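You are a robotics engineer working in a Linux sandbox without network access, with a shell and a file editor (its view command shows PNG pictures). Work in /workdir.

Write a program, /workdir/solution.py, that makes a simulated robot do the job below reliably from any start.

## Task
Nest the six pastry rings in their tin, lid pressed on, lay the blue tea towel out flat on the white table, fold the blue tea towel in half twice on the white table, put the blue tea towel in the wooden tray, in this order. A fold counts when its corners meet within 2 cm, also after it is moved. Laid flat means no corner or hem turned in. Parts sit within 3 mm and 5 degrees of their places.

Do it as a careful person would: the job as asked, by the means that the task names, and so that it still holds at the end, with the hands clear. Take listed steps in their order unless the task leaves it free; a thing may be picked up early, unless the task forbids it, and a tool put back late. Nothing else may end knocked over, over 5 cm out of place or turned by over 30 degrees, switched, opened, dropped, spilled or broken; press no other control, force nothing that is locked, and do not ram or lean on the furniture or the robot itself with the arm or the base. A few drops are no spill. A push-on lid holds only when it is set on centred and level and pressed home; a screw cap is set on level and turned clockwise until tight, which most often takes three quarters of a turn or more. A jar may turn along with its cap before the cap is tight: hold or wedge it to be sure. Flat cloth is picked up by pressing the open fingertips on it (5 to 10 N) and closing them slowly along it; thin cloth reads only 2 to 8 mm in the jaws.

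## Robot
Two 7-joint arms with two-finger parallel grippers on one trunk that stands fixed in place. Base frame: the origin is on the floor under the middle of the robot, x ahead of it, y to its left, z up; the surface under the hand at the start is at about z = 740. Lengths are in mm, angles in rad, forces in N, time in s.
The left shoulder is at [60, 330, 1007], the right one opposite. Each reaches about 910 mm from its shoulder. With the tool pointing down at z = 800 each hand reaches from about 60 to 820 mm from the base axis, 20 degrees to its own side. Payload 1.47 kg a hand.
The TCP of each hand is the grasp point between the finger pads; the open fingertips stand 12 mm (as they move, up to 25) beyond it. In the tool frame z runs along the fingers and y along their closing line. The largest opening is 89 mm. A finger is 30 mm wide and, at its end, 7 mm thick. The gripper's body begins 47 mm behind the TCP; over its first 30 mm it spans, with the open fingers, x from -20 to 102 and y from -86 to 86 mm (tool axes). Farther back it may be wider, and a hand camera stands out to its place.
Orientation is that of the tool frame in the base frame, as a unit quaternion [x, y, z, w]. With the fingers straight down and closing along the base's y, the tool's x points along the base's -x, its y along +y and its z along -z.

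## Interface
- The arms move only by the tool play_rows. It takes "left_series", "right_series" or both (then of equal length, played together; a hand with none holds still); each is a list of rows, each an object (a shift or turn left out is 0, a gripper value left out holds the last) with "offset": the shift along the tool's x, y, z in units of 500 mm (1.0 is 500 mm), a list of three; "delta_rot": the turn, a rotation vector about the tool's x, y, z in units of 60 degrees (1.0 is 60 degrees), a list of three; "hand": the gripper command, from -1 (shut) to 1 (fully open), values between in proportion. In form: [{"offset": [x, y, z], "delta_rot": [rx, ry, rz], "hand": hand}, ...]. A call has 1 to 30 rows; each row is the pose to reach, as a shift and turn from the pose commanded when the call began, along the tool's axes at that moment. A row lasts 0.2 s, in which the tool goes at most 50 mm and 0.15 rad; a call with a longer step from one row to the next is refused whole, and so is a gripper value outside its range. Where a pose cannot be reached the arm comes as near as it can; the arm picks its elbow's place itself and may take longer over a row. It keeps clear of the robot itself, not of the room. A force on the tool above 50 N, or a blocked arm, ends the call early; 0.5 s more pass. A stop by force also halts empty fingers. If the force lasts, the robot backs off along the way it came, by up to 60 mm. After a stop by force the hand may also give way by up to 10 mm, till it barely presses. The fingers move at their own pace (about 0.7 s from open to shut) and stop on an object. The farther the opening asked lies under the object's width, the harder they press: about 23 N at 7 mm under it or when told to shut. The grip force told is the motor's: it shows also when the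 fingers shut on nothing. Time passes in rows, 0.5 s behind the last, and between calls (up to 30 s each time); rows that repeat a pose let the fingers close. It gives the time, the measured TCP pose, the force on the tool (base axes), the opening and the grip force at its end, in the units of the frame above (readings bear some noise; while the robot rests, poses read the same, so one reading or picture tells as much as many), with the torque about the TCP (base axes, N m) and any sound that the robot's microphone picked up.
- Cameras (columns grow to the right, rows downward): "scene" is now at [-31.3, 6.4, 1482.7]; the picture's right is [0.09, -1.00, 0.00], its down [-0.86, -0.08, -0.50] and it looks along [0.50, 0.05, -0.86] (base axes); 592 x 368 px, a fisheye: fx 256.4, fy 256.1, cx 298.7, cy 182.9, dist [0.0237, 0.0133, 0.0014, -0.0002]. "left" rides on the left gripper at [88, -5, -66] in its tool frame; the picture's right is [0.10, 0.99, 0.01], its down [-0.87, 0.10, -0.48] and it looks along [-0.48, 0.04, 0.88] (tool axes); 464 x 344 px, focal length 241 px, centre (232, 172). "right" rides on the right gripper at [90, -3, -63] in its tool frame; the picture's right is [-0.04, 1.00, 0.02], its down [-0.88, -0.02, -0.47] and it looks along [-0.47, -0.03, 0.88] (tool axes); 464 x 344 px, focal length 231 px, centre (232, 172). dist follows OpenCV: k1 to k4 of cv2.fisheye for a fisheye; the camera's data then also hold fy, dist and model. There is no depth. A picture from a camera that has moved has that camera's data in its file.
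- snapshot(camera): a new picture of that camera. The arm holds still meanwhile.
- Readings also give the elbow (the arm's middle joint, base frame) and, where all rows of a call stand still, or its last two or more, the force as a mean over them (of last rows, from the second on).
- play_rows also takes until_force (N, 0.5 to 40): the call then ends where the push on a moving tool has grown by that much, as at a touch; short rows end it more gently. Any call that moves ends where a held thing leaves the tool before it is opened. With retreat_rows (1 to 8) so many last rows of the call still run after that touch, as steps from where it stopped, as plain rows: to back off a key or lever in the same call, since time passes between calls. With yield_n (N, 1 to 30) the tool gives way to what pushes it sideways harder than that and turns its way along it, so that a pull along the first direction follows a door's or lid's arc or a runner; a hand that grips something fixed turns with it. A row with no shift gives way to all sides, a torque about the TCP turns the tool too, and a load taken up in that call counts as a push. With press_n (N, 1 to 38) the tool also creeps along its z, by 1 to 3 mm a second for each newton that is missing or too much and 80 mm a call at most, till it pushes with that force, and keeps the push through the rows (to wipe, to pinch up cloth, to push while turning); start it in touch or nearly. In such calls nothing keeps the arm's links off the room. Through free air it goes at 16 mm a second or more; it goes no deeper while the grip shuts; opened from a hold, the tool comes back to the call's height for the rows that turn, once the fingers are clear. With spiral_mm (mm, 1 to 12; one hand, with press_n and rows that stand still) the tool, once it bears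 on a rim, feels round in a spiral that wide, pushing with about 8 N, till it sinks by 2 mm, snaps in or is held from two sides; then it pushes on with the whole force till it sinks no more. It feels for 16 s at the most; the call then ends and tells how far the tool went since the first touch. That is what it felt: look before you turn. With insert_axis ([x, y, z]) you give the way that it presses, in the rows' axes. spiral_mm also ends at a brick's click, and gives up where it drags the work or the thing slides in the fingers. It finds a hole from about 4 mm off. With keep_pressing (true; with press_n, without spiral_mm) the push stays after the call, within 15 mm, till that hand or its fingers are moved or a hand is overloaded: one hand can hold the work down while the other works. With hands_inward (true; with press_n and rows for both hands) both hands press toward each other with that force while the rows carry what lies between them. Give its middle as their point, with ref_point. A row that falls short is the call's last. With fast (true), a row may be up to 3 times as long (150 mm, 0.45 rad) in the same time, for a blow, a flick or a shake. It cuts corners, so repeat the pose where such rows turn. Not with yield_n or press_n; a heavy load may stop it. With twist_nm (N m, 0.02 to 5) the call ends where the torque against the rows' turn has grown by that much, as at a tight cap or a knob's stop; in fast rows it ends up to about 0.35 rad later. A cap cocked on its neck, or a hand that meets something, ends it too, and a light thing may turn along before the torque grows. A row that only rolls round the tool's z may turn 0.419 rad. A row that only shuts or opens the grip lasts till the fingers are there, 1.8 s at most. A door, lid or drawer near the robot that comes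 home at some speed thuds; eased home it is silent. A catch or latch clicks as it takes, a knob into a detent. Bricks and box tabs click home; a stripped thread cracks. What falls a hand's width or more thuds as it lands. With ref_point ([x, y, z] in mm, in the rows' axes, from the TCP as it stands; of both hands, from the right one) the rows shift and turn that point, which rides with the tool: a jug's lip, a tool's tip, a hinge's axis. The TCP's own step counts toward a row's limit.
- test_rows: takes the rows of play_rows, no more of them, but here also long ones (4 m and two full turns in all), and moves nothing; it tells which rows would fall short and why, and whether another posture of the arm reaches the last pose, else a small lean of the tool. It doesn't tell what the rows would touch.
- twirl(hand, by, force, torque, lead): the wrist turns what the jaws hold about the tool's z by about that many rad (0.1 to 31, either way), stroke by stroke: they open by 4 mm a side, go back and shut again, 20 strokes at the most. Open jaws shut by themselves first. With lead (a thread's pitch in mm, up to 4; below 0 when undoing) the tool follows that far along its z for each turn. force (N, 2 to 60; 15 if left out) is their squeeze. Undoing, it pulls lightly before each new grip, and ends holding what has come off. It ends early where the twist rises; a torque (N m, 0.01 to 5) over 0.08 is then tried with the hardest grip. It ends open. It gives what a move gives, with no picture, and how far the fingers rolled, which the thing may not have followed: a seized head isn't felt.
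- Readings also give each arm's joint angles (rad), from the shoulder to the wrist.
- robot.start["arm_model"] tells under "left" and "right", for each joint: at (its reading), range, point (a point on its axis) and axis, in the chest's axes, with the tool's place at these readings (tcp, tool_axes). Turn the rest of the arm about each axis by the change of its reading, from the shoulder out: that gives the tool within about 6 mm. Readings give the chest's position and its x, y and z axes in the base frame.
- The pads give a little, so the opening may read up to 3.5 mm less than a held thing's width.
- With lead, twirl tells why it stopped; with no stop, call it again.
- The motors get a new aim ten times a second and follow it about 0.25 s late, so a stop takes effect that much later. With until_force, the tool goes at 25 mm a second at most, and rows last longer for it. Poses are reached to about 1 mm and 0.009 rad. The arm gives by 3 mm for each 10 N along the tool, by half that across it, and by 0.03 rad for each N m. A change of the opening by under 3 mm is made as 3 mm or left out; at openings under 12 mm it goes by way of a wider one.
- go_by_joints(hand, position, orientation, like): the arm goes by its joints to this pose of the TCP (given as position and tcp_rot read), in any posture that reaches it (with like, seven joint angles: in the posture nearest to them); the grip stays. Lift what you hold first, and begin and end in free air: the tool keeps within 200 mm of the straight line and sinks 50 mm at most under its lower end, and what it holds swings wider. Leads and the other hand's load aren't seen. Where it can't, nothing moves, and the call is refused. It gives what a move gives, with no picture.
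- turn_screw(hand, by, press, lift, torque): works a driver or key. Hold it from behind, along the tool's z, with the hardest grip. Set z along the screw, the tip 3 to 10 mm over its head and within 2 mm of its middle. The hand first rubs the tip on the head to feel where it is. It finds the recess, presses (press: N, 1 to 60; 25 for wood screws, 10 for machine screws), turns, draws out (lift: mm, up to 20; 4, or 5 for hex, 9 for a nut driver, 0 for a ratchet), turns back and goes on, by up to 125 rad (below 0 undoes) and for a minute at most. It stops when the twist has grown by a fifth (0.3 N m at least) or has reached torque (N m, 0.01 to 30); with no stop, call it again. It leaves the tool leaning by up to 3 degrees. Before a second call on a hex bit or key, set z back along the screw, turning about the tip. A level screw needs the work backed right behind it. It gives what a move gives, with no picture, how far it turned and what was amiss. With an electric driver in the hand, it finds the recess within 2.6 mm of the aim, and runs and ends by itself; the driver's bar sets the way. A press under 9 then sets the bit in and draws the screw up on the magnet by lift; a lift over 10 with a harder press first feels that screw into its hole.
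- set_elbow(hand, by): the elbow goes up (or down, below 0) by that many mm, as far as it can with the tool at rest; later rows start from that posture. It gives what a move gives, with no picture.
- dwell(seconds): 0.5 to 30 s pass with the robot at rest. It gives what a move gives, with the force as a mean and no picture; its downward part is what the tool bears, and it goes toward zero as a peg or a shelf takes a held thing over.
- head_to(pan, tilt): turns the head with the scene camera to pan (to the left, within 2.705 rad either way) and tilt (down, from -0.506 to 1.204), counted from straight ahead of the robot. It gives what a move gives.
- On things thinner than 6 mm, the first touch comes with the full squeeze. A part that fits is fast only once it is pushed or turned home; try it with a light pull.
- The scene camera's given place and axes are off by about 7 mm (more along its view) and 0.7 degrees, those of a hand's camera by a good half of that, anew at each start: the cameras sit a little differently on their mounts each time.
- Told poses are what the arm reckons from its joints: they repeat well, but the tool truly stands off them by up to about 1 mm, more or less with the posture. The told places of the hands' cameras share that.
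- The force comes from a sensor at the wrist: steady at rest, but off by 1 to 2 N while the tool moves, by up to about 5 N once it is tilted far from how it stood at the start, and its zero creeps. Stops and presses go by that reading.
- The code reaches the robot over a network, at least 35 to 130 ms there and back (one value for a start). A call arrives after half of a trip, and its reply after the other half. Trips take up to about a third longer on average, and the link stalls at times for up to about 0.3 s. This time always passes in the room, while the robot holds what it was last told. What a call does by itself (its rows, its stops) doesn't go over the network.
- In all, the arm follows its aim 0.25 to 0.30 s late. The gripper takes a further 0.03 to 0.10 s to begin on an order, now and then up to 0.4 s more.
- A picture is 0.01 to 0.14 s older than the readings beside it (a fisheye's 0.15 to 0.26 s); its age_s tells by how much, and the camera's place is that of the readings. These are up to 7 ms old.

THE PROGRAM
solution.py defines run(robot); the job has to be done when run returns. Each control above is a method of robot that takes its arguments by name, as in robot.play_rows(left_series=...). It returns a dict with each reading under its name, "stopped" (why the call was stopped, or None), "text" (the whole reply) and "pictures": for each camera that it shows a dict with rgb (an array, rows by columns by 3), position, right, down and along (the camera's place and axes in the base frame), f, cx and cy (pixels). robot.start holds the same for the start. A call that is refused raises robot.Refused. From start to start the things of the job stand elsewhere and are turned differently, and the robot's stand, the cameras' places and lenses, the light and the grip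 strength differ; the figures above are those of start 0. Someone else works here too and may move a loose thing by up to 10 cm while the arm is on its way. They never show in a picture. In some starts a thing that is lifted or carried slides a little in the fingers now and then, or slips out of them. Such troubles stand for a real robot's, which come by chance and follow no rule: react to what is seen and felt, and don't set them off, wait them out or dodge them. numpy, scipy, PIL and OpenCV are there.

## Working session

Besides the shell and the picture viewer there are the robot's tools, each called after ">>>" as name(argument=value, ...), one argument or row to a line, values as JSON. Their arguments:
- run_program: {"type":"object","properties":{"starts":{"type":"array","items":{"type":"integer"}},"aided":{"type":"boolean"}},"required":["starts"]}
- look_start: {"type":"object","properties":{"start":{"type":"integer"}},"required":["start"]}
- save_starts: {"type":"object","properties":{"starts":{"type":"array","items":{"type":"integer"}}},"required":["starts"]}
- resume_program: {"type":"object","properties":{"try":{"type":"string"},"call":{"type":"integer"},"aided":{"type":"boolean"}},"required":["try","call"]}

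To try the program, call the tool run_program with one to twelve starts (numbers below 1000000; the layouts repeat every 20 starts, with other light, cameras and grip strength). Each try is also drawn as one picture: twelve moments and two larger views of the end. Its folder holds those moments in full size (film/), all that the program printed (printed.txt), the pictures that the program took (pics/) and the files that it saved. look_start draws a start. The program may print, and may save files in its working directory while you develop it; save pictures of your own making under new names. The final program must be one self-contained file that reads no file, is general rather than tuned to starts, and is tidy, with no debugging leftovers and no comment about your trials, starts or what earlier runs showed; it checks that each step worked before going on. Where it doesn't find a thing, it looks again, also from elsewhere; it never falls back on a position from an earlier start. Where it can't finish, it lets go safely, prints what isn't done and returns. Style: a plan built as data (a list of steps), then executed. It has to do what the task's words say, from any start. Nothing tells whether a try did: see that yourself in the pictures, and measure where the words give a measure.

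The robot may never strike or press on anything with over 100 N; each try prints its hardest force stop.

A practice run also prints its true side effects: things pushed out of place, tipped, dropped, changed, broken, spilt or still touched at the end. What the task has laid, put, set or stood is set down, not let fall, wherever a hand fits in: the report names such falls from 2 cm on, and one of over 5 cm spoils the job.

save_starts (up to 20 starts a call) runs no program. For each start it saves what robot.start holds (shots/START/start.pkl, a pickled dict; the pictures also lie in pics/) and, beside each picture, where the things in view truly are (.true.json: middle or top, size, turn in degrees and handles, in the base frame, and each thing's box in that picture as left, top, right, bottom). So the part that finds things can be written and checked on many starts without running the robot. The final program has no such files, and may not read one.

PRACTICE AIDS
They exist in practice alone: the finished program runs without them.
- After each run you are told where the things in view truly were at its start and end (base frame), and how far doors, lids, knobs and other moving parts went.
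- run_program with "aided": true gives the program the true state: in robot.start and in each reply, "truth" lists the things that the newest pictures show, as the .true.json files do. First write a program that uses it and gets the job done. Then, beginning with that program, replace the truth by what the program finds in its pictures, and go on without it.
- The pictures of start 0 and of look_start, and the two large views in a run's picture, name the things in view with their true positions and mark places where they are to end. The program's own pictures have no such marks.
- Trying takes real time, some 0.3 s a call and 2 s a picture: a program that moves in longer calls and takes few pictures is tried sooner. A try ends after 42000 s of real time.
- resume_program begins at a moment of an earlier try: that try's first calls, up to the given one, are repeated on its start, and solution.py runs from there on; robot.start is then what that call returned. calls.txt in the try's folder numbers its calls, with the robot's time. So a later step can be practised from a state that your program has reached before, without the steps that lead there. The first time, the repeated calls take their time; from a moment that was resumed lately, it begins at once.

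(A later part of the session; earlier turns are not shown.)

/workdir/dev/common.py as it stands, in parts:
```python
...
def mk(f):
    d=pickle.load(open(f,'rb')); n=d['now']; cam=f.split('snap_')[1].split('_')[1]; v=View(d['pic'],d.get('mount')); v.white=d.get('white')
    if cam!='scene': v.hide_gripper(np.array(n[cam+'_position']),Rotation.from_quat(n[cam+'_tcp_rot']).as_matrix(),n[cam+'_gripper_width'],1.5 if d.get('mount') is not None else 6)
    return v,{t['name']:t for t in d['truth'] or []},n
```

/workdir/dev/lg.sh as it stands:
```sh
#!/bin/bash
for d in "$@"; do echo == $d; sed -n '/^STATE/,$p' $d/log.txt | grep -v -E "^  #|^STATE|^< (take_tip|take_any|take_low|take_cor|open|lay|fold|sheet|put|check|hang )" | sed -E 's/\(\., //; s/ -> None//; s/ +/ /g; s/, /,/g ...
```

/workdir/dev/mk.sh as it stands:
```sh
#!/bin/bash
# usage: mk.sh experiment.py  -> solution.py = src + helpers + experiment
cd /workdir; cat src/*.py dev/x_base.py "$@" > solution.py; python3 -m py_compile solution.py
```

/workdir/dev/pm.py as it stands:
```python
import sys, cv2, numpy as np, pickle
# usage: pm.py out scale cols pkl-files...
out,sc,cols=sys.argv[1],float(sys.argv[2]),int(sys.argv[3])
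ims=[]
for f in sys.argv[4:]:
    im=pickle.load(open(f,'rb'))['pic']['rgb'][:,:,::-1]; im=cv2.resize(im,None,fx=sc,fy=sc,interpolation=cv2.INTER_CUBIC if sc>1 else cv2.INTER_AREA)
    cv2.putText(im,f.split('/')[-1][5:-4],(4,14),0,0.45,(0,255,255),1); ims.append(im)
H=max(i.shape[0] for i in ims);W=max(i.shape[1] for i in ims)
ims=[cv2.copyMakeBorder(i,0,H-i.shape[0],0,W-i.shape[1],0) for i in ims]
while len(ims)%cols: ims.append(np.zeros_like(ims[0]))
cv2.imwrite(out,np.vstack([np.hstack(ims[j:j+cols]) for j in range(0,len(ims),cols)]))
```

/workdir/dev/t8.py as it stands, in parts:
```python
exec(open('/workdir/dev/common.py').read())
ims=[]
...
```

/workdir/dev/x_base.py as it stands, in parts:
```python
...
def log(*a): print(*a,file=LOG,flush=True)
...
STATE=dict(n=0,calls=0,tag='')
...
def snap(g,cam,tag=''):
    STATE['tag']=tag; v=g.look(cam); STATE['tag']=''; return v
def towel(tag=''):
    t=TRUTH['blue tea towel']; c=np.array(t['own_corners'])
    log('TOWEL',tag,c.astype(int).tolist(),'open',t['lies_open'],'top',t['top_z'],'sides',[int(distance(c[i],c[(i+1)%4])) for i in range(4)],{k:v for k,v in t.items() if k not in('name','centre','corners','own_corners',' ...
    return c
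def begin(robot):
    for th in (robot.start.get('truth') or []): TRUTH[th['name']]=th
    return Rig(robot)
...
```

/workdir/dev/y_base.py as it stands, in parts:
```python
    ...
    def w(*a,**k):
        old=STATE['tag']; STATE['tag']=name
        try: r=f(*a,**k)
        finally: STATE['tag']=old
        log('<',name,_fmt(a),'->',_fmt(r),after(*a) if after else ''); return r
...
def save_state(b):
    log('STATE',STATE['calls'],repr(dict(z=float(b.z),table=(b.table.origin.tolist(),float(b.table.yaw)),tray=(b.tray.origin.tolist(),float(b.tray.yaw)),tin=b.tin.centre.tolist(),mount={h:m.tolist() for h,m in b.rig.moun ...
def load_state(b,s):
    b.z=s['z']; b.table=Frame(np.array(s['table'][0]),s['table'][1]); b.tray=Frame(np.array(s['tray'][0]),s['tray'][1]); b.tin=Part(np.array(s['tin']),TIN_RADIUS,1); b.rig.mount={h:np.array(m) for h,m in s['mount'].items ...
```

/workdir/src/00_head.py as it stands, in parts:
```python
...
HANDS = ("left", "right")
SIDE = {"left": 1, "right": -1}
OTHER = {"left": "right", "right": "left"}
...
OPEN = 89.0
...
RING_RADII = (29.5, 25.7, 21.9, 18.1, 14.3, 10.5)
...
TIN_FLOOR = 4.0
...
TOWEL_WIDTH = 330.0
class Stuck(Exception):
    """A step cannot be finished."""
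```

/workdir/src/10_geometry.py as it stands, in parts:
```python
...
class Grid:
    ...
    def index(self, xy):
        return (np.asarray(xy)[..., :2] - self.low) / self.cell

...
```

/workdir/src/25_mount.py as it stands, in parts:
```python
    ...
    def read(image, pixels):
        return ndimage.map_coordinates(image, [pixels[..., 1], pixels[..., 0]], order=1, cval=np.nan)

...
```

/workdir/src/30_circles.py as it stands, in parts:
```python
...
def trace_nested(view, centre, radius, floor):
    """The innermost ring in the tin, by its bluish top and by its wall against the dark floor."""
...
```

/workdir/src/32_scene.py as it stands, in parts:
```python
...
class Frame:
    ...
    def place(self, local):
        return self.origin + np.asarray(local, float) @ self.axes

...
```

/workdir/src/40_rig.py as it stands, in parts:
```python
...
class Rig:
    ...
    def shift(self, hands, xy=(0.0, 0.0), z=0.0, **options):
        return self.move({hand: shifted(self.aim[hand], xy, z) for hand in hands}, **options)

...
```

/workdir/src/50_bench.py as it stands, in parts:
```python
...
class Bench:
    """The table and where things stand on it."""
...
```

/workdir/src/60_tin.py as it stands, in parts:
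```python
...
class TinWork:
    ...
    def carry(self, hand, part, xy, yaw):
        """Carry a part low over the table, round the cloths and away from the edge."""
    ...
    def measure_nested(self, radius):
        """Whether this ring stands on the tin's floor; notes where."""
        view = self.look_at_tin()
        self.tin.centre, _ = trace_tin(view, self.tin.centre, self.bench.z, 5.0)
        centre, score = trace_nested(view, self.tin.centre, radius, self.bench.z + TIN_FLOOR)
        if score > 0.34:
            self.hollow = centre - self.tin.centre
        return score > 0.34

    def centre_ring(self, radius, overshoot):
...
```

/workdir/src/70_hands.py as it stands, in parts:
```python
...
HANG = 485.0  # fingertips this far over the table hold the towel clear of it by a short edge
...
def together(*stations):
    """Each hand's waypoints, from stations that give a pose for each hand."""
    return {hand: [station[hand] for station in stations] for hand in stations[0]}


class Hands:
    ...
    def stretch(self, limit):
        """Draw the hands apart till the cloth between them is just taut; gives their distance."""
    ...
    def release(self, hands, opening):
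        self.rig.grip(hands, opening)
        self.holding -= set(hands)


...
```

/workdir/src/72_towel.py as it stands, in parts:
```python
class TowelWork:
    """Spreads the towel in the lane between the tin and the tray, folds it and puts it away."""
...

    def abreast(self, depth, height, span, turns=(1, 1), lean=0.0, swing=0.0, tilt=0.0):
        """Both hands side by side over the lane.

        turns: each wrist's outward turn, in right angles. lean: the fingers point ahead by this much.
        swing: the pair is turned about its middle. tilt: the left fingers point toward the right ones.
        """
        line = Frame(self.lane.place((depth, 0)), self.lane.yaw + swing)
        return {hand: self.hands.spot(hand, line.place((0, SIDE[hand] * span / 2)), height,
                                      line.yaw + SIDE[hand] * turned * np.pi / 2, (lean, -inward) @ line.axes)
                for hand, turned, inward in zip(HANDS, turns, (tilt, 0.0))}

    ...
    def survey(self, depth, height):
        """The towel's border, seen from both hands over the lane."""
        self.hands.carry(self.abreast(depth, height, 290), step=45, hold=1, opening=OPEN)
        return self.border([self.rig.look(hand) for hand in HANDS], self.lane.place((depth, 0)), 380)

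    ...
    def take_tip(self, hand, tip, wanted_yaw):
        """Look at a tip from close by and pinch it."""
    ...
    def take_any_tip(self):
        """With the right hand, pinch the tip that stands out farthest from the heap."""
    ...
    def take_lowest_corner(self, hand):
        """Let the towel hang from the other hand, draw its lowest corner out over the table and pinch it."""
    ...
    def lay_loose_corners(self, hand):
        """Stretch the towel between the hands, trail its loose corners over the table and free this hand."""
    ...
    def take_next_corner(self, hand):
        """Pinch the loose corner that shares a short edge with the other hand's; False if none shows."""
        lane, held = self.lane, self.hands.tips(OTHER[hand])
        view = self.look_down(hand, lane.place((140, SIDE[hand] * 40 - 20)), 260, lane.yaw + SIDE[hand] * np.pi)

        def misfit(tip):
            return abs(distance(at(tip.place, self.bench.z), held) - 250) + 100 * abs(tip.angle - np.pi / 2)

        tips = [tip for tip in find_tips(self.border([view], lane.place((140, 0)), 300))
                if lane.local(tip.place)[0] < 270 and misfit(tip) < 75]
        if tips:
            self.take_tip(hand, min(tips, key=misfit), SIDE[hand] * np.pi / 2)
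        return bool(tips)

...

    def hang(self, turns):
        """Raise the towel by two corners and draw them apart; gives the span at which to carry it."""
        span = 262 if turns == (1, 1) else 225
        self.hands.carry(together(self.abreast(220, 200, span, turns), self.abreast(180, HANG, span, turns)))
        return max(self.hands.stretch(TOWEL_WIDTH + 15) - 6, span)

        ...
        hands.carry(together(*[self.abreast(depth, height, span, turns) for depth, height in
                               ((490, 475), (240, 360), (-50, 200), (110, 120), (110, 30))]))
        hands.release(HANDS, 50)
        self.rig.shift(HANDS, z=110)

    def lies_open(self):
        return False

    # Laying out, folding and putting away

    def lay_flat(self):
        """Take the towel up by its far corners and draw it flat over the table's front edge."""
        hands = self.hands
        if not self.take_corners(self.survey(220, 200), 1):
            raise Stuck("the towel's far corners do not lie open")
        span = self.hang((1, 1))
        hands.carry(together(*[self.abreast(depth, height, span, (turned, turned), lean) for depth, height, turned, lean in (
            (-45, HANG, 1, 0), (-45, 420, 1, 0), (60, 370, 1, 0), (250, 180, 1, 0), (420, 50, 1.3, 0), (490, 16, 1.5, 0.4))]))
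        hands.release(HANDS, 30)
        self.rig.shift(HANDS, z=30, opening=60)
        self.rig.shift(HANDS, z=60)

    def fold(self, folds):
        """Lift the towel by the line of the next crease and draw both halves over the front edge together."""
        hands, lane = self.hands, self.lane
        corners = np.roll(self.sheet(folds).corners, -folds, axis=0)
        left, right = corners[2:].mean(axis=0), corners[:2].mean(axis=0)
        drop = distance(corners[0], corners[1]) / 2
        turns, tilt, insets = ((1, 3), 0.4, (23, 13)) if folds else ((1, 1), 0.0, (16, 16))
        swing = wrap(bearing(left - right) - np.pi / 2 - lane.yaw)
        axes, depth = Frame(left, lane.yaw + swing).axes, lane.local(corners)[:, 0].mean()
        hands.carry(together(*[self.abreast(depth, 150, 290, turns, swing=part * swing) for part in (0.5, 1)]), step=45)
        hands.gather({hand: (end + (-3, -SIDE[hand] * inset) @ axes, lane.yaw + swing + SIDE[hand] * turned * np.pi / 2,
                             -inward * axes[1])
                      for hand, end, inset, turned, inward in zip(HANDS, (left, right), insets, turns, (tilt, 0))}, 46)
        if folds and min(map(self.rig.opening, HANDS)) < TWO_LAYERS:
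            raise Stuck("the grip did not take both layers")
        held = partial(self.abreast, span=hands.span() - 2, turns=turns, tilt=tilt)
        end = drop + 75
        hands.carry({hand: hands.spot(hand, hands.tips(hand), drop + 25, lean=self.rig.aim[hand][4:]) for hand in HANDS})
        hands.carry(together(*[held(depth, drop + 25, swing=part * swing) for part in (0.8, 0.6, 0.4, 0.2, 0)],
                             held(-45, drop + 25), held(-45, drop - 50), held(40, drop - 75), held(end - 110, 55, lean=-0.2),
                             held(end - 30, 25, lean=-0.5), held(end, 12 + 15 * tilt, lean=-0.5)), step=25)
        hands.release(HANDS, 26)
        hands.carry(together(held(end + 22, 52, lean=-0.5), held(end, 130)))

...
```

```bash
cd /workdir && python3 dev/pm.py view/a.png 0.8 4 $(for s in 2 10 12; do ls runs/033_start$s/*left_take_tip.pkl;  ls runs/033_start$s/*take_next_corner.pkl; ls runs/033_start$s/*lay_flat.pkl; done) $(ls runs/033_start18/*measure_nested.pkl | head -3); grep -E "^<|STUCK" runs/033_start18/log.txt | head -16 | cut -c1-250; grep -B6 "STUCK a part" runs/033_start12/log.txt | cut -c1-200
```

```text
< find_tray (.) -> None (740.00, Frame([260.0, 0.0] 5.2), Frame([493.3, -319.1] 5.9), ())
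< calibrate (.) -> None (740.00, Frame([260.0, 0.0] 5.2), Frame([493.3, -319.1] 5.9), ())
< note (., {left:(., ., ., ., ., .), right:(., ., ., ., ., .)}) -> None (740.00, Frame([260.0, 0.0] 5.2), Frame([493.3, -319.1] 5.9), (Part([315.3, -42.0] r10 1.18), Part([479.5, 278.2] r34 1.14), Part([334.4, 127.5] r14 1.14), Part([399.8, -149.2] r
< touch_table (.) -> None (735.74, Frame([260.0, 0.0] 5.2), Frame([493.3, -319.1] 5.9), (Part([315.3, -42.0] r10 1.18), Part([479.5, 278.2] r34 1.14), Part([334.4, 127.5] r14 1.14), Part([399.8, -149.2] r30 1.14), Part([331.3, -186.8] r22 1.12), Part
< note (., {left:(., ., ., ., ., .), right:(., ., ., ., ., .)}) -> None (735.74, Frame([268.0, 0.0] 5.2), Frame([493.3, -319.1] 5.9), (Part([479.8, 279.0] r34 1.46), Part([312.0, -42.4] r10 1.18), Part([330.2, 131.3] r14 1.17), Part([399.6, -153.9] r
< inspect (., Part([479.8, 279.0] r34 1.46)) -> (Part([480.1, 277.9] r34 1.36), left) 
< trace_nested (., [480.1, 277.7], 29.50, 739.74) -> ([483.3, 282.0], -0.05) 
< measure_nested (., 29.50) -> False (Part([480.1, 277.7] r34 1.36), [0.0, 0.0])TRUE tin [480. 278.] 
< inspect (., Part([399.6, -153.9] r30 1.17)) -> (Part([398.4, -155.9] r30 1.00), left) 
< pick (., left, Part([398.4, -155.9] r30 1.00)) -> None 
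< fetch (., 29.50) -> Part([479.4, 328.4] r30 1.00) (Part([479.9, 277.9] r34 1.36), [0.0, 0.0])TRUE tin [480. 278.] 
< lower_into_tin (., Part([479.4, 328.4] r30 1.00), [479.9, 277.9], [479.9, 277.9], 17.00, 8.00) -> None 
< trace_nested (., [480.0, 277.8], 29.50, 739.74) -> ([480.5, 274.5], 0.34) 
< measure_nested (., 29.50) -> False (Part([480.0, 277.8] r34 1.36), [0.0, 0.0])TRUE tin [480. 278.] largest[ 1 -2  0]/0
STUCK the ring does not stand in the tin
< inspect (., Part([480.0, 277.8] r34 1.36)) -> (Part([480.1, 277.8] r34 1.23), left) 
  #51 snap 21 left
< inspect (., Part([435.4, -150.7] r30 1.09)) -> (Part([436.2, -151.4] r30 1.08), left) 
  #52 play 4  t=85 real 1.2    ('l', [436.2, -151.5, 813.9], [0.3, 0.4, 0.2], 71.9)
  #53 play 5 {'until_force': 6} t=87 real 1.0    ('l', [436.4, -151.5, 787.8], [0.0, 0.3, 0.2], 71.9)
  #54 play 1  t=88 real 0.7    ('l', [436.4, -151.7, 788.1], [0.1, 0.4, 0.1], 50.8)
  #55 play 3  t=89 real 0.8    ('l', [436.3, -151.3, 832.9], [-0.1, 0.4, 0.0], 50.8)
STUCK a part was not in the grip
```

View /workdir/view/a.png

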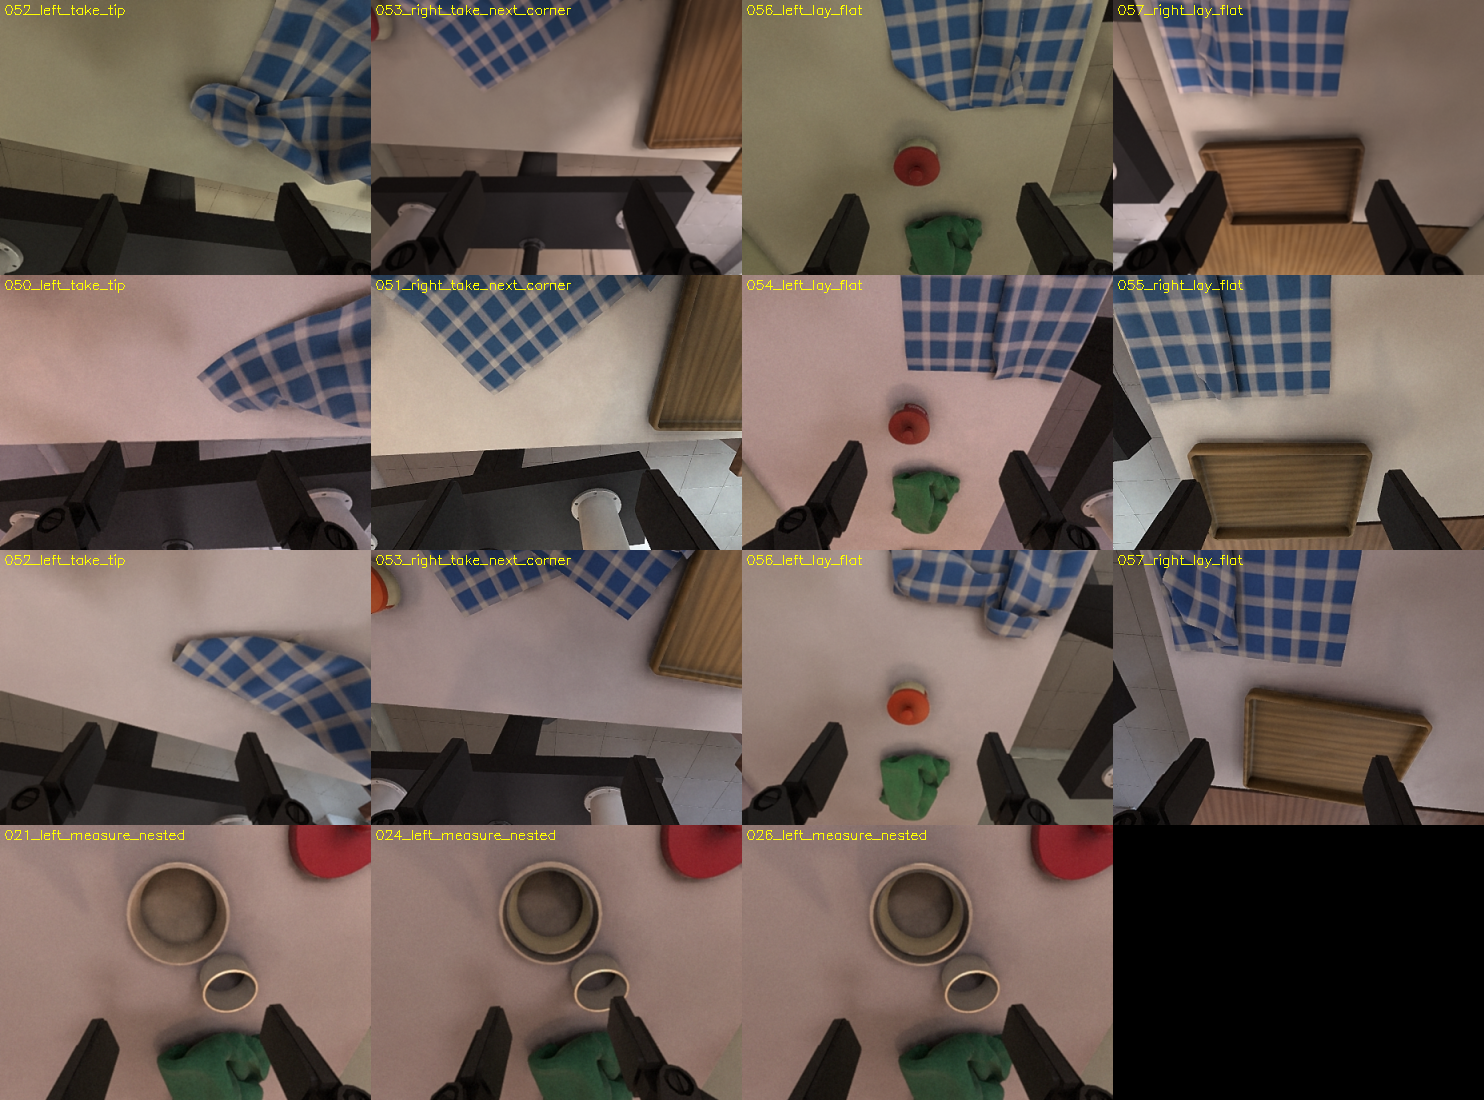

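```bash
cd /workdir && sed -n '1,/STEP large$/p' runs/033_start12/log.txt | sed -n '/STEP largest/,$p' | cut -c1-170 | head -50; sed -n '/^def radial_rise/,$p' src/30_circles.py; grep -h "trace_nested" runs/0{28,29,30,33}*/log.txt | sed -E 's/.*\], ([0-9.]+), [0-9.]+\) -> .*, ([-0-9.]+)\).*/\1 \2/' | sort -k1,1n -k2,2n | awk '{a[$1]=a[$1]" "$2} END{for(k in a) print k":"a[k]}'
```

```text
STEP largest
  #34 play 12  t=52 real 4.9    ('l', [611.8, 120.1, 860.9], [0.3, 0.2, 0.1], 88.8)
  #35 snap 18 left
< inspect (., Part([611.4, 84.5] r34 1.35)) -> (Part([611.6, 84.7] r34 1.37), left) 
  #36 play 4  t=54 real 1.0    ('l', [611.7, 135.3, 841.4], [0.0, -0.1, -0.3], 88.8)
  #37 snap 19 left
< trace_nested (., [611.4, 84.6], 29.50, 750.44) -> ([615.3, 88.7], -0.02) 
< measure_nested (., 29.50) -> False (Part([611.4, 84.6] r34 1.37), [0.0, 0.0])TRUE tin [611.  84.] 
  #38 play 15  t=58 real 2.1    ('l', [250.2, 480.5, 1080.3], [0.2, 0.2, -0.3], 88.8)
  #39 play 9  t=60 real 1.6    ('r', [369.6, -364.7, 860.2], [0.1, 0.1, -0.1], 88.8)
  #40 snap 20 right
< inspect (., Part([369.9, -329.6] r30 1.24)) -> (Part([369.8, -330.1] r30 1.09), right) 
  #41 play 4  t=62 real 1.0    ('r', [369.8, -331.2, 813.3], [0.1, -0.4, 0.1], 71.9)
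  #42 play 5 {'until_force': 6} t=64 real 1.0    ('r', [370.5, -330.7, 788.0], [-0.3, 0.1, -0.3], 71.9)
  #43 play 1  t=66 real 1.8    ('r', [370.4, -330.6, 788.1], [-0.4, -0.2, 0.0], 58.4)
  #44 play 3  t=67 real 1.4    ('r', [369.7, -330.6, 833.2], [0.0, 0.2, -0.4], 58.4)
< pick (., right, Part([369.8, -330.1] r30 1.09)) -> None 
  #45 play 9  t=70 real 2.9    ('r', [435.4, -150.7, 833.5], [0.2, -0.1, -0.4], 58.4)
  #46 play 12 {'until_force': 3} t=73 real 4.4 l changed by as much as was asked; the commanded pose now lies on the    ('r', [436.0, -151.1, 788.2], [0.3, 0.1, 0.5], 58.
  #47 play 1  t=74 real 0.8    ('r', [435.8, -150.1, 788.0], [0.3, 0.1, 0.1], 71.6)
  #48 play 2  t=75 real 0.8    ('r', [435.3, -150.1, 848.0], [0.1, 0.1, -0.1], 71.6)
< set_down (., right, Part([435.4, -150.7] r30 1.09)) -> None 
  #49 play 12  t=79 real 2.8    ('r', [249.4, -478.5, 1079.2], [-0.3, -0.2, 0.2], 88.8)
  #50 play 17  t=83 real 2.6    ('l', [436.9, -115.6, 862.7], [0.0, 0.3, 0.0], 88.8)
  #51 snap 21 left
< inspect (., Part([435.4, -150.7] r30 1.09)) -> (Part([436.2, -151.4] r30 1.08), left) 
  #52 play 4  t=85 real 1.2    ('l', [436.2, -151.5, 813.9], [0.3, 0.4, 0.2], 71.9)
  #53 play 5 {'until_force': 6} t=87 real 1.0    ('l', [436.4, -151.5, 787.8], [0.0, 0.3, 0.2], 71.9)
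  #54 play 1  t=88 real 0.7    ('l', [436.4, -151.7, 788.1], [0.1, 0.4, 0.1], 50.8)
  #55 play 3  t=89 real 0.8    ('l', [436.3, -151.3, 832.9], [-0.1, 0.4, 0.0], 50.8)
STUCK a part was not in the grip
STEP largest
  #56 play 10  t=92 real 1.8    ('l', [610.8, 120.7, 859.5], [-0.1, 0.4, 0.2], 88.8)
  #57 snap 22 left
< inspect (., Part([611.4, 84.6] r34 1.37)) -> (Part([611.7, 84.6] r34 1.36), left) 
  #58 play 4  t=94 real 1.0    ('l', [610.7, 135.1, 840.7], [0.2, 0.2, 0.2], 88.8)
  #59 snap 23 left
< trace_nested (., [611.6, 84.7], 29.50, 750.44) -> ([614.9, 89.5], -0.00) 
< measure_nested (., 29.50) -> False (Part([611.6, 84.7] r34 1.36), [0.0, 0.0])TRUE tin [611.  84.] 
  #60 play 9  t=96 real 1.6    ('l', [436.5, -115.8, 860.1], [0.2, 0.3, 0.1], 88.8)
  #61 snap 24 left
< inspect (., Part([436.2, -151.4] r30 1.08)) -> (None, None) 
  #62 play 17  t=101 real 2.3    ('l', [248.1, 480.5, 1078.4], [0.1, 0.3, 0.1], 88.8)
  #63 play 11  t=104 real 1.6    ('r', [469.5, -243.3, 859.8], [0.0, -0.1, -0.3], 88.8)
  #64 snap 25 right
< inspect (., Part([469.6, -209.7] r30 0.74)) -> (Part([469.0, -209.3] r30 1.11), right) 
  #65 play 4  t=106 real 1.0    ('r', [468.3, -208.0, 812.7], [-0.1, 0.4, 0.3], 71.6)
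  #66 play 5 {'until_force': 6} t=107 real 1.0    ('r', [468.7, -207.7, 788.0], [0.0, 0.2, -0.3], 71.6)
  #67 play 1  t=108 real 0.9    ('r', [468.6, -207.8, 788.0], [-0.3, 0.1, -0.1], 58.4)
  #68 play 3  t=110 real 1.4    ('r', [468.3, -208.2, 833.4], [0.1, 0.2, -0.1], 58.4)
def radial_rise(view, image, centre, radius, z):
    """How an image rises outward across a circle, from -1 to 1, by direction and by offset."""
    points = centre + DIRECTIONS[:, None] * (radius + OFFSETS)[:, None]
    values, seen = view.sample(at(points, z), image)
    rise = ndimage.gaussian_filter(values, (1.5, 2.5), order=(0, 1), mode=("wrap", "nearest")) * seen
    near = np.abs(rise[:, np.abs(OFFSETS) < 5])
    return rise / (near.max(axis=1, keepdims=True) + 3 * np.median(near) + 1e-9)


def trace_circle(strength, centre, edges=(0.0,), reach=3.0):
    """The centre at which circles at these offsets gather the most strength, and their mean strength."""
    best = np.zeros(2)
    for span in (reach, reach / 8):
        shifts = Grid.around(best, span, span / 10).xy.reshape(-1, 2)
        offsets = (shifts @ DIRECTIONS.T)[:, None] + np.array(edges)[:, None]
        columns = np.rint(np.interp(offsets, OFFSETS, np.arange(len(OFFSETS)))).astype(int)
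        scores = strength[np.arange(len(DIRECTIONS)), columns].mean(axis=(1, 2))
        best = shifts[scores.argmax()]
    return centre + best, float(scores.max())


def trace_ring(view, centre, radius, top, reach=1.5):
    rise = radial_rise(view, brightness(view.rgb), centre, radius, top)
    return trace_circle(np.abs(rise) ** 0.7, centre, (0.0, -WALL), reach)


def trace_tin(view, centre, z, reach=3.0):
    """The tin by its rim, which is brighter than the hollow it surrounds."""
    rise = radial_rise(view, brightness(view.rgb), centre, TIN_RADIUS - WALL, z + TIN_HEIGHT)
    return trace_circle(rise, centre, reach=reach)


def trace_nested(view, centre, radius, floor):
    """The innermost ring in the tin, by its bluish top and by its wall against the dark floor."""
    logs = np.log(view.rgb + 25)
    steel = logs[..., 2] - 0.5 * logs[..., 0]
    far_side = DIRECTIONS @ unit(centre - view.position[:2]) > 0.2
    for reach in (min(6.0, TIN_RADIUS - WALL - radius), 1.5):
        inner, outer = (radial_rise(view, steel, centre, edge, floor + RING_HEIGHT) for edge in (radius - WALL, radius))
        foot = radial_rise(view, brightness(view.rgb), centre, radius - WALL, floor) * far_side[:, None]
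        centre, score = trace_circle(np.minimum(inner, -outer) / 2 + (inner - outer) / 4 + foot, centre, reach=reach)
    return centre, score


def find_lid(view, grid, z):
    """The red lid, lying at the height z, by its outline."""
    red, _ = view.tints()
    redness, seen = view.sample(at(grid.xy, z + LID_HEIGHT / 2), red)
    depth = ndimage.distance_transform_edt(np.pad((redness > 0.35) & seen, 1))[1:-1, 1:-1] * grid.cell
    centre, score = grid.place(np.unravel_index(depth.argmax(), depth.shape)), 0.0
    if depth.max() > 0.7 * LID_RADIUS:
        far_side = DIRECTIONS @ (centre - view.position[:2]) + LID_RADIUS > 0
        for reach in (5.0, 2.0):
            rise = radial_rise(view, -red, centre, LID_RADIUS, z + LID_HEIGHT * far_side[:, None])
            centre, score = trace_circle(rise, centre, reach=reach)
    return Part(centre, LID_RADIUS, 2 * score)


def find_tubes(view, grid, foot, top, radii):
    scores = tube_scores(view, grid, foot, top, radii)
    best, sizes = scores.max(axis=0), scores.argmax(axis=0)
    peaks = (best > 0.5) & (best == ndimage.maximum_filter(best, int(31 / grid.cell)))
    return [Part(centre, radii[size], float(score))
            for centre, size, score in zip(grid.xy[peaks], sizes[peaks], best[peaks])]


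def distinct(parts):
    """Of sightings that overlap, the clearest."""
    kept = []
    for part in sorted(parts, key=lambda part: -part.score):
        if all(distance(part.centre, other.centre) > 0.8 * (part.radius + other.radius) for other in kept):
            kept.append(part)
    return kept


def spot_parts(view, grid, z):
    """The steel rings, the cream tin and the red lid that stand on this patch of the table."""
    red, blue = view.tints()

    def off_colour(part, top, expected):
        band = at(part.centre + (part.radius - np.arange(0.5, 6))[:, None, None] * DIRECTIONS, top)
        return max(distance([view.sample(band, image)[0].mean() for image in (red, blue)], expected) - 0.08, 0)

    rings = find_tubes(view, grid, z, z + RING_HEIGHT, RING_RADII)
    tins = find_tubes(view, grid, z + TIN_FLOOR, z + TIN_HEIGHT, [TIN_RADIUS])
    for ring in rings:
        ring.centre = trace_ring(view, ring.centre, ring.radius, z + RING_HEIGHT)[0]
        ring.score -= 2.5 * off_colour(ring, z + RING_HEIGHT, (-0.02, 0.02))
    for tin in tins:
        tin.centre, rim = trace_tin(view, tin.centre, z)
        tin.score += rim - 0.3 - 4 * off_colour(tin, z + TIN_HEIGHT, (0.04, -0.12))
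    return distinct([part for part in rings + tins + [find_lid(view, grid, z)] if part.score > 0.65])


21.90: 0.43 0.43 0.44 0.45 0.45 0.45 0.46 0.47 0.48 0.48 0.50 0.51 0.53 0.56 0.57 0.57 0.58 0.58 0.58 0.59 0.59 0.60 0.63
29.50: -0.08 -0.07 -0.07 -0.05 -0.05 -0.05 -0.04 -0.04 -0.04 -0.03 -0.03 -0.03 -0.02 -0.02 -0.00 -0.00 0.00 0.01 0.01 0.01 0.31 0.31 0.31 0.34 0.34 0.37 0.37 0.37 0.38 0.38 0.39 0.42 0.42 0.43 0.44 0.46 0.47 0.47 0.47 0.47 0.49 0.51 0.51 0.52 0.52 0.53
18.10: 0.42 0.45 0.46 0.48 0.48 0.49 0.55 0.55 0.56 0.57 0.57 0.57 0.58 0.59 0.63 0.63
25.70: 0.44 0.45 0.47 0.48 0.49 0.49 0.50 0.50 0.50 0.51 0.51 0.51 0.54 0.54 0.56 0.56 0.57 0.60 0.61 0.62
14.30: 0.45 0.45 0.48 0.48 0.48 0.50 0.52 0.52 0.53 0.56 0.58 0.58 0.59 0.60 0.60 0.60 0.60 0.60 0.61 0.61 0.61 0.62 0.62 0.63 0.63 0.63 0.63 0.65 0.68 0.68 0.68 0.70 0.70
10.50: 0.25 0.25 0.48 0.49 0.49 0.50 0.50 0.52 0.53 0.58 0.60 0.60 0.60 0.61 0.61 0.62 0.67 0.69
```

```bash
cd /workdir && cat > dev/t9.py <<'E'
exec(open('/workdir/dev/common.py').read())
import collections
R=collections.defaultdict(list)
for d in sorted(glob.glob('runs/02[89]*')+glob.glob('runs/030*')+glob.glob('runs/033*')):
    lines=open(d+'/log.txt').read().split('\n'); import re
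    for i,l in enumerate(lines):
        if l.startswith('< trace_nested'):
            n=int(lines[i-1].split('snap ')[1].split()[0]); x,y,r,fl,_,_,sc=map(float,re.findall(r'-?\d+\.\d+',l))
            if sc<0.29: continue
            v,t,now=mk(glob.glob(d+'/snap_%03d_*'%n)[0]); k=RING_RADII.index(r); c=np.array([x,y])
            S=lambda j: trace_nested(v,c,RING_RADII[j],fl)[1]
            R[k,'present'].append((sc,S(k-1) if k else 0))
            if k<5: R[k+1,'absent'].append((S(k+1),sc))
for k in sorted(R):
    a=np.array(R[k]); print(k,len(a),'own',a[:,0].min().round(2),a[:,0].max().round(2),'prev',a[:,1].min().round(2),a[:,1].max().round(2),'ratio',(a[:,0]/(a[:,1]+1e-3)).min().round(2),(a[:,0]/(a[:,1]+1e-3)).max().round(2))
E
python3 dev/t9.py
```

```text
(0, 'present') 26 own 0.31 0.53 prev 0.0 0.0 ratio 310.0 530.0
(1, 'absent') 26 own 0.11 0.24 prev 0.31 0.53 ratio 0.29 0.69
(1, 'present') 20 own 0.44 0.62 prev 0.19 0.39 ratio 1.42 2.52
(2, 'absent') 20 own 0.16 0.24 prev 0.44 0.62 ratio 0.32 0.47
(2, 'present') 23 own 0.43 0.63 prev 0.28 0.43 ratio 1.35 2.1
(3, 'absent') 23 own 0.18 0.24 prev 0.43 0.63 ratio 0.31 0.48
(3, 'present') 16 own 0.42 0.63 prev 0.23 0.41 ratio 1.33 2.13
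(4, 'absent') 16 own 0.15 0.23 prev 0.42 0.63 ratio 0.31 0.55
(4, 'present') 33 own 0.45 0.7 prev 0.23 0.45 ratio 1.4 2.25
(5, 'absent') 33 own 0.15 0.27 prev 0.45 0.7 ratio 0.27 0.52
(5, 'present') 16 own 0.48 0.69 prev 0.31 0.44 ratio 1.4 1.73
```

```bash
cd /workdir && python3 - <<'E'
s=open('src/60_tin.py').read()
s=s.replace('''        """Whether this ring stands on the tin's floor; notes where."""''','''        """Whether this ring is the innermost one on the tin's floor; notes where it stands."""''')
s=s.replace('''        centre, score = trace_nested(view, self.tin.centre, radius, self.bench.z + TIN_FLOOR)
        if score > 0.34:
            self.hollow = centre - self.tin.centre
        return score > 0.34
''','''        traces = {size: trace_nested(view, self.tin.centre, size, self.bench.z + TIN_FLOOR)
                  for size in RING_RADII if 0 <= size - radius < 5}
        centre, score = traces[radius]
        nested = score >= max(0.17, *(other for _, other in traces.values()))
        if nested:
            self.hollow = centre - self.tin.centre
        return nested
''')
open('src/60_tin.py','w').write(s)
s=open('src/72_towel.py').read()
s=s.replace("swing=0.0, tilt=0.0):","swing=0.0, tilts=(0.0, 0.0)):").replace("tilt: the left fingers point toward the right ones.","tilts: each hand's fingers point inward by this much.")
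s=s.replace("in zip(HANDS, turns, (tilt, 0.0))}","in zip(HANDS, turns, tilts)}")
s=s.replace("self.abreast(depth, height, 290), step=45","self.abreast(depth, height, 250, tilts=(0.35, 0.35)), step=45")
s=s.replace("turns=turns, tilt=tilt)","turns=turns, tilts=(tilt, 0.0))")
s=s.replace("lane.place((140, SIDE[hand] * 40 - 20)), 260","lane.place((180, SIDE[hand] * 50 - 30)), 270")
s=s.replace("self.take_tip(hand, min(tips, key=misfit), SIDE[hand] * np.pi / 2)","self.take_tip(hand, min(tips, key=misfit), SIDE[hand] * 1.5 * np.pi)")
a=s.index('    def hang(self'); b=s.index('    # Laying out')
s=s[:a]+'''    def hang(self, span, turns):
        """Raise the towel by two corners and draw them apart; gives the span at which to carry it."""
        self.hands.carry(self.abreast(180, HANG, span, turns))
        return max(self.hands.stretch(TOWEL_WIDTH + 15) - 6, span)

    def take_short_edge(self):
        """Pass the towel from corner to corner till it hangs untwisted by a short edge; gives span and turns."""
        hands = self.hands
        self.take_any_tip()
        for _ in range(4):
            (holder,) = hands.holding
            self.take_lowest_corner(OTHER[holder])
            self.lay_loose_corners(holder)
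            if self.take_next_corner(holder):
                for turned in (3, 1):
                    hands.carry(self.abreast(200, 260 if turned == 3 else HANG, 205, [3 if hand == holder else 2.7 for hand in HANDS]))
                    turns = [3 if hand == holder else turned for hand in HANDS]
                    span = self.hang(205, turns)
                    if span > TOWEL_WIDTH - 72:
                        return span, turns
                hands.release([OTHER[holder]], OPEN)
        raise Stuck("no short edge of the towel was found")

    def open_out(self):
        """Get hold of a short edge and trail the other one flat over the table."""
        span, turns = self.take_short_edge()
        self.hands.carry(together(*[self.abreast(depth, height, span, turns) for depth, height in
                                    ((490, 475), (240, 360), (-30, 200), (130, 120), (130, 30))]))
        self.hands.release(HANDS, 50)
        self.rig.shift(HANDS, z=110)

'''+s[b:]
s=s.replace("        span = self.hang((1, 1))\n","        span = self.hang(265, (1, 1))\n")
open('src/72_towel.py','w').write(s)
E
cat > dev/mkres.sh <<'E'
#!/bin/bash
# mkres.sh rundir first last : solution that loads the state of that run and does cloth stages first..last
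cd /workdir
S=$(grep -h '^STATE' $1/log.txt | tail -1 | cut -d' ' -f3-)
cat > dev/yr.py <<F
def run(robot):
    begin(robot); b=Bench(robot); w=TowelWork(b); load_state(b,$S); save_state(b)
    try:
        for n,f in list(enumerate((w.open_out,w.lay_flat,lambda:w.fold(0),lambda:w.fold(1),w.put_away,w.check_put_away)))[$2:$3+1]:
            f(); snap(b.rig,'scene','after%d'%n); towel('after%d call %d'%(n,STATE['calls']))
    except Stuck as e: log('STUCK',e); print('STUCK',e); snap(b.rig,'scene','stuck'); towel('stuck')
F
bash dev/mk.sh dev/y_base.py dev/yr.py
E
bash dev/mkres.sh runs/033_start10 1 5; tail -6 runs/033_start10/calls.txt | cut -c1-100
```

```text
217 372.8 s play_rows
218 372.9 s snapshot
219 378.9 s play_rows
220 379.0 s snapshot
221 379.1 s snapshot
222 379.2 s snapshot
```

>>> resume_program(
  try="033_start10",
  call=218,
  aided=true,
)

```text
start 10: the program ran to its end; ended at 456 s after 36 calls; force stops 0; side effects: blue towel is still touched; picture: runs/034_start10/film.png
truly, at the start (base frame, mm): smallest pastry ring middle [294.0, -119.0, 754.0], turned -157.0 degrees; very small pastry ring middle [364.0, -86.0, 754.0], turned 152.0 degrees; small pastry ring middle [524.0, 116.0, 754.0], turned -133.0 degrees; medium pastry ring middle [355.0, -296.0, 754.0], turned -104.0 degrees; large pastry ring middle [273.0, -365.0, 754.0], turned -139.0 degrees; largest pastry ring middle [357.0, -389.0, 754.0], turned -74.0 degrees; tin lid middle [416.0, 15.0, 753.0], turned 115.0 degrees; blue tea towel middle [555.0, -281.0, 761.0], its own corners [[648.0, -175.0, 740.0], [645.0, -254.0, 767.0], [447.0, -386.0, 742.0], [611.0, -255.0, 777.0]], 19% lying open; white table top [651.0, 106.0, 739.0], turned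 -97.0 degrees; linen tray top [411.0, -588.0, 745.0], turned -100.0 degrees; ring tin middle [551.0, 29.0, 758.0], turned -68.0 degrees; green t-shirt middle [564.0, 298.0, 767.0], its own corners (two of the hem, then the upper outer ends) [[608.0, 234.0, 740.0], [525.0, 282.0, 740.0], [635.0, 349.0, 740.0], [613.0, 309.0, 775.0]], the middle of its top edge [604.0, 319.0, 768.0], 22% lying open
truly, at the end (base frame, mm): tin lid middle [556.0, 29.0, 783.0], turned 115.0 degrees; blue tea towel middle [468.0, -218.0, 744.0], its own corners [[373.0, -62.0, 743.0], [338.0, -336.0, 745.0], [337.0, -348.0, 740.0], [381.0, -59.0, 742.0]], 45% lying open; white table top [651.0, 106.0, 739.0], turned -97.0 degrees; linen tray top [411.0, -588.0, 745.0], turned -100.0 degrees; ring tin middle [556.0, 29.0, 758.0], turned -68.0 degrees; wooden tray middle [411.0, -588.0, 754.0], turned -100.0 degrees
STUCK the grip did not take both layers
```

```bash
cd /workdir; bash dev/lg.sh runs/034*
```

```text
== runs/034_start10
< scoop {left:Tip([551.5,-69.9] to-140 a1.60),right:Tip([518.3,-397.1] to129 a1.61)},{left:2.27,right:-2.45},42) (2.50,2.20)
< stretch 345.00) -> 288.40 (2.50,2.20)
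TOWEL after1 call 15 [[326,-50,740],[302,-376,740],[765,-412,750],[786,-99,740]] open 0.99 top 750.0 sides [326,464,313,462]
< fit_sheet Sheet([[299,-380],[769,-417],[793,-94],[322,-43]] sides[471,324,473,338] flaw12.7) TOWEL [[326,-50,740],[302,-376,740],[765,-412,750],[786,-99,740]] open 0.99
< gather {left:([554.2,-84.5],1.50,[-0.0,-0.0]),right:([532.6,-382.9],-1.64,[0.0,0.0])},46) (2.50,2.90)
TOWEL after2 call 28 [[379,-41,743],[341,-365,745],[338,-369,740],[385,-40,741]] open 0.51 top 753.0 sides [326,7,332,6]
< fit_sheet Sheet([[335,-370],[563,-398],[612,-71],[375,-36]] sides[230,331,239,336] flaw8.7) TOWEL [[379,-41,743],[341,-365,745],[338,-369,740],[385,-40,741]] open 0.51
< gather {left:([377.9,-209.2],3.01,[0.4,-0.1]),right:([575.0,-236.0],-3.28,[-0.0,0.0])},46) (2.50,4.00)
STUCK the grip did not take both layers
TOWEL stuck [[373,-62,743],[338,-336,745],[337,-348,740],[381,-59,742]] open 0.45 top 774.0 sides [276,13,292,8]
```

```bash
cd /workdir && ls runs/034_start10/*.pkl; python3 dev/pm.py view/a.png 1.1 3 runs/034_start10/snap_00{3,4,5,6,7,8,9}*; sed -n 1,60p runs/034_start10/log.txt | grep -E "^  #" | cut -c1-170 | sed -n '5,14p;18,40p'
```

```text
runs/034_start10/snap_001_left_lay_flat.pkl
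runs/034_start10/snap_002_right_lay_flat.pkl
runs/034_start10/snap_003_scene_after1.pkl
runs/034_start10/snap_004_left_sheet.pkl
runs/034_start10/snap_005_right_sheet.pkl
runs/034_start10/snap_006_scene_after2.pkl
runs/034_start10/snap_007_left_sheet.pkl
runs/034_start10/snap_008_right_sheet.pkl
runs/034_start10/snap_009_scene_stuck.pkl
  #5 play 13 {'press_n': 7} t=385 real 11.1    ('l', [526.7, -93.1, 765.4], [1.6, 0.9, 6.0], 2.5) ('r', [497.0, -369.7, 764.9], [1.3, -1.6, 6.7], 2.2)
  #6 play 1  t=386 real 3.9    ('l', [521.2, -93.0, 781.6], [0.2, 0.0, -0.4], 2.5) ('r', [494.7, -368.8, 782.4], [0.2, -0.4, -0.5], 2.2)
  #7 play 16  t=390 real 16.7    ('l', [457.8, -81.0, 1247.4], [0.0, 0.4, -0.9], 2.5) ('r', [429.9, -350.2, 1248.5], [-0.1, -0.1, -0.6], 2.2)
  #8 play 14 {'until_force': 1.3} t=392 real 6.7 l changed by as much as was asked; the commanded pose now lies on the    ('l', [459.2, -70.3, 1247.0], [0.2, -0.1, -0.9],
  #9 play 1  t=393 real 3.0    ('l', [458.8, -74.3, 1247.5], [0.0, 0.2, -0.9], 2.5) ('r', [428.9, -357.5, 1248.1], [0.1, 0.0, -0.4], 2.2)
  #10 play 18  t=397 real 15.6    ('l', [405.7, -70.3, 1069.9], [-0.1, 0.2, -0.1], 2.5) ('r', [370.3, -348.4, 1070.0], [-0.1, 0.3, -0.5], 2.2)
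  #11 play 18  t=402 real 19.0    ('l', [755.2, -111.8, 774.1], [0.2, 0.4, -0.6], 2.5) ('r', [724.7, -390.5, 776.6], [-0.2, 0.0, -0.4], 2.2)
  #12 play 1  t=403 real 2.9    ('l', [755.3, -111.7, 774.1], [0.3, 0.5, -0.8], 29.5) ('r', [724.5, -390.2, 776.5], [-0.2, 0.0, -0.6], 29.9)
  #13 play 1  t=404 real 2.3    ('l', [755.1, -111.8, 803.1], [0.2, 0.4, -0.7], 60.5) ('r', [723.6, -390.3, 806.3], [0.0, 0.3, -0.4], 60.1)
  #14 play 2  t=406 real 0.6    ('l', [755.1, -111.7, 863.4], [0.4, 0.3, -1.0], 60.5) ('r', [724.0, -390.8, 866.2], [-0.1, -0.1, -0.7], 60.1)
  #18 snap 5 right
  #19 play 4  t=411 real 1.0    ('l', [556.8, -85.3, 912.1], [0.1, 0.4, -0.3], 88.9) ('r', [535.7, -374.6, 912.6], [0.0, -0.3, -0.4], 88.9)
  #20 play 7  t=413 real 1.8    ('l', [553.5, -85.1, 765.2], [0.0, 0.0, -0.1], 46.4) ('r', [532.0, -382.9, 765.0], [0.0, -0.1, -0.3], 45.7)
  #21 play 14 {'press_n': 7} t=422 real 38.0    ('l', [555.1, -85.6, 765.8], [0.3, 0.3, 7.4], 6.5) ('r', [532.7, -382.4, 764.9], [0.6, 0.1, 5.8], 2.9)
  #22 play 1  t=424 real 5.8    ('l', [553.1, -84.5, 781.6], [0.0, 0.2, -0.4], 2.5) ('r', [531.4, -382.3, 782.3], [0.0, -0.1, -0.6], 2.9)
  #23 play 9  t=426 real 9.1    ('l', [553.4, -84.5, 1023.3], [0.0, -0.5, -0.6], 2.5) ('r', [532.3, -384.2, 1023.8], [0.1, 0.1, -0.8], 2.9)
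  #24 play 20  t=431 real 17.6    ('l', [239.7, -41.4, 999.8], [-0.2, 0.4, -0.7], 2.5) ('r', [203.8, -337.9, 1000.2], [-0.1, 0.2, -0.5], 2.9)
  #25 play 20  t=436 real 23.0    ('l', [598.1, -82.2, 774.3], [-0.1, 0.6, 1.4], 2.9) ('r', [568.3, -382.5, 772.0], [-0.2, -0.3, -0.7], 2.9)
  #26 play 1  t=437 real 4.0    ('l', [597.7, -82.3, 773.4], [0.2, 0.4, -0.7], 25.6) ('r', [568.0, -381.7, 771.9], [-0.2, 0.0, -0.3], 25.6)
  #27 play 6  t=439 real 3.6    ('l', [592.6, -85.3, 893.0], [-0.2, 0.4, -0.4], 25.6) ('r', [557.7, -380.9, 892.2], [0.0, 0.1, -0.6], 25.6)
  #28 snap 6 scene
  #29 play 4  t=441 real 1.0    ('l', [470.8, -85.2, 931.8], [0.3, 0.6, -1.2], 88.9) ('r', [442.0, -335.6, 931.5], [0.0, 0.1, -0.7], 88.6)
  #30 snap 7 left
  #31 snap 8 right
  #32 play 25  t=448 real 4.4    ('l', [328.2, -200.3, 912.9], [-0.1, 0.3, -0.2], 88.9) ('r', [615.9, -241.8, 913.7], [-0.1, 0.3, -0.6], 88.6)
  #33 play 7  t=450 real 2.3    ('l', [368.5, -207.9, 769.9], [0.2, 0.2, -0.4], 45.7) ('r', [574.8, -234.5, 765.1], [0.1, 0.3, -0.4], 45.7)
  #34 play 14 {'press_n': 7} t=455 real 29.3    ('l', [372.2, -209.6, 770.1], [0.3, -0.4, 7.1], 2.9) ('r', [576.0, -233.9, 765.3], [-0.7, -0.2, 7.6], 4.0)
  #35 play 1  t=456 real 4.9    ('l', [368.0, -206.1, 783.9], [1.5, 0.3, -0.7], 2.5) ('r', [574.3, -234.8, 781.9], [-1.5, 0.3, -0.6], 4.0)
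  #36 snap 9 scene
```

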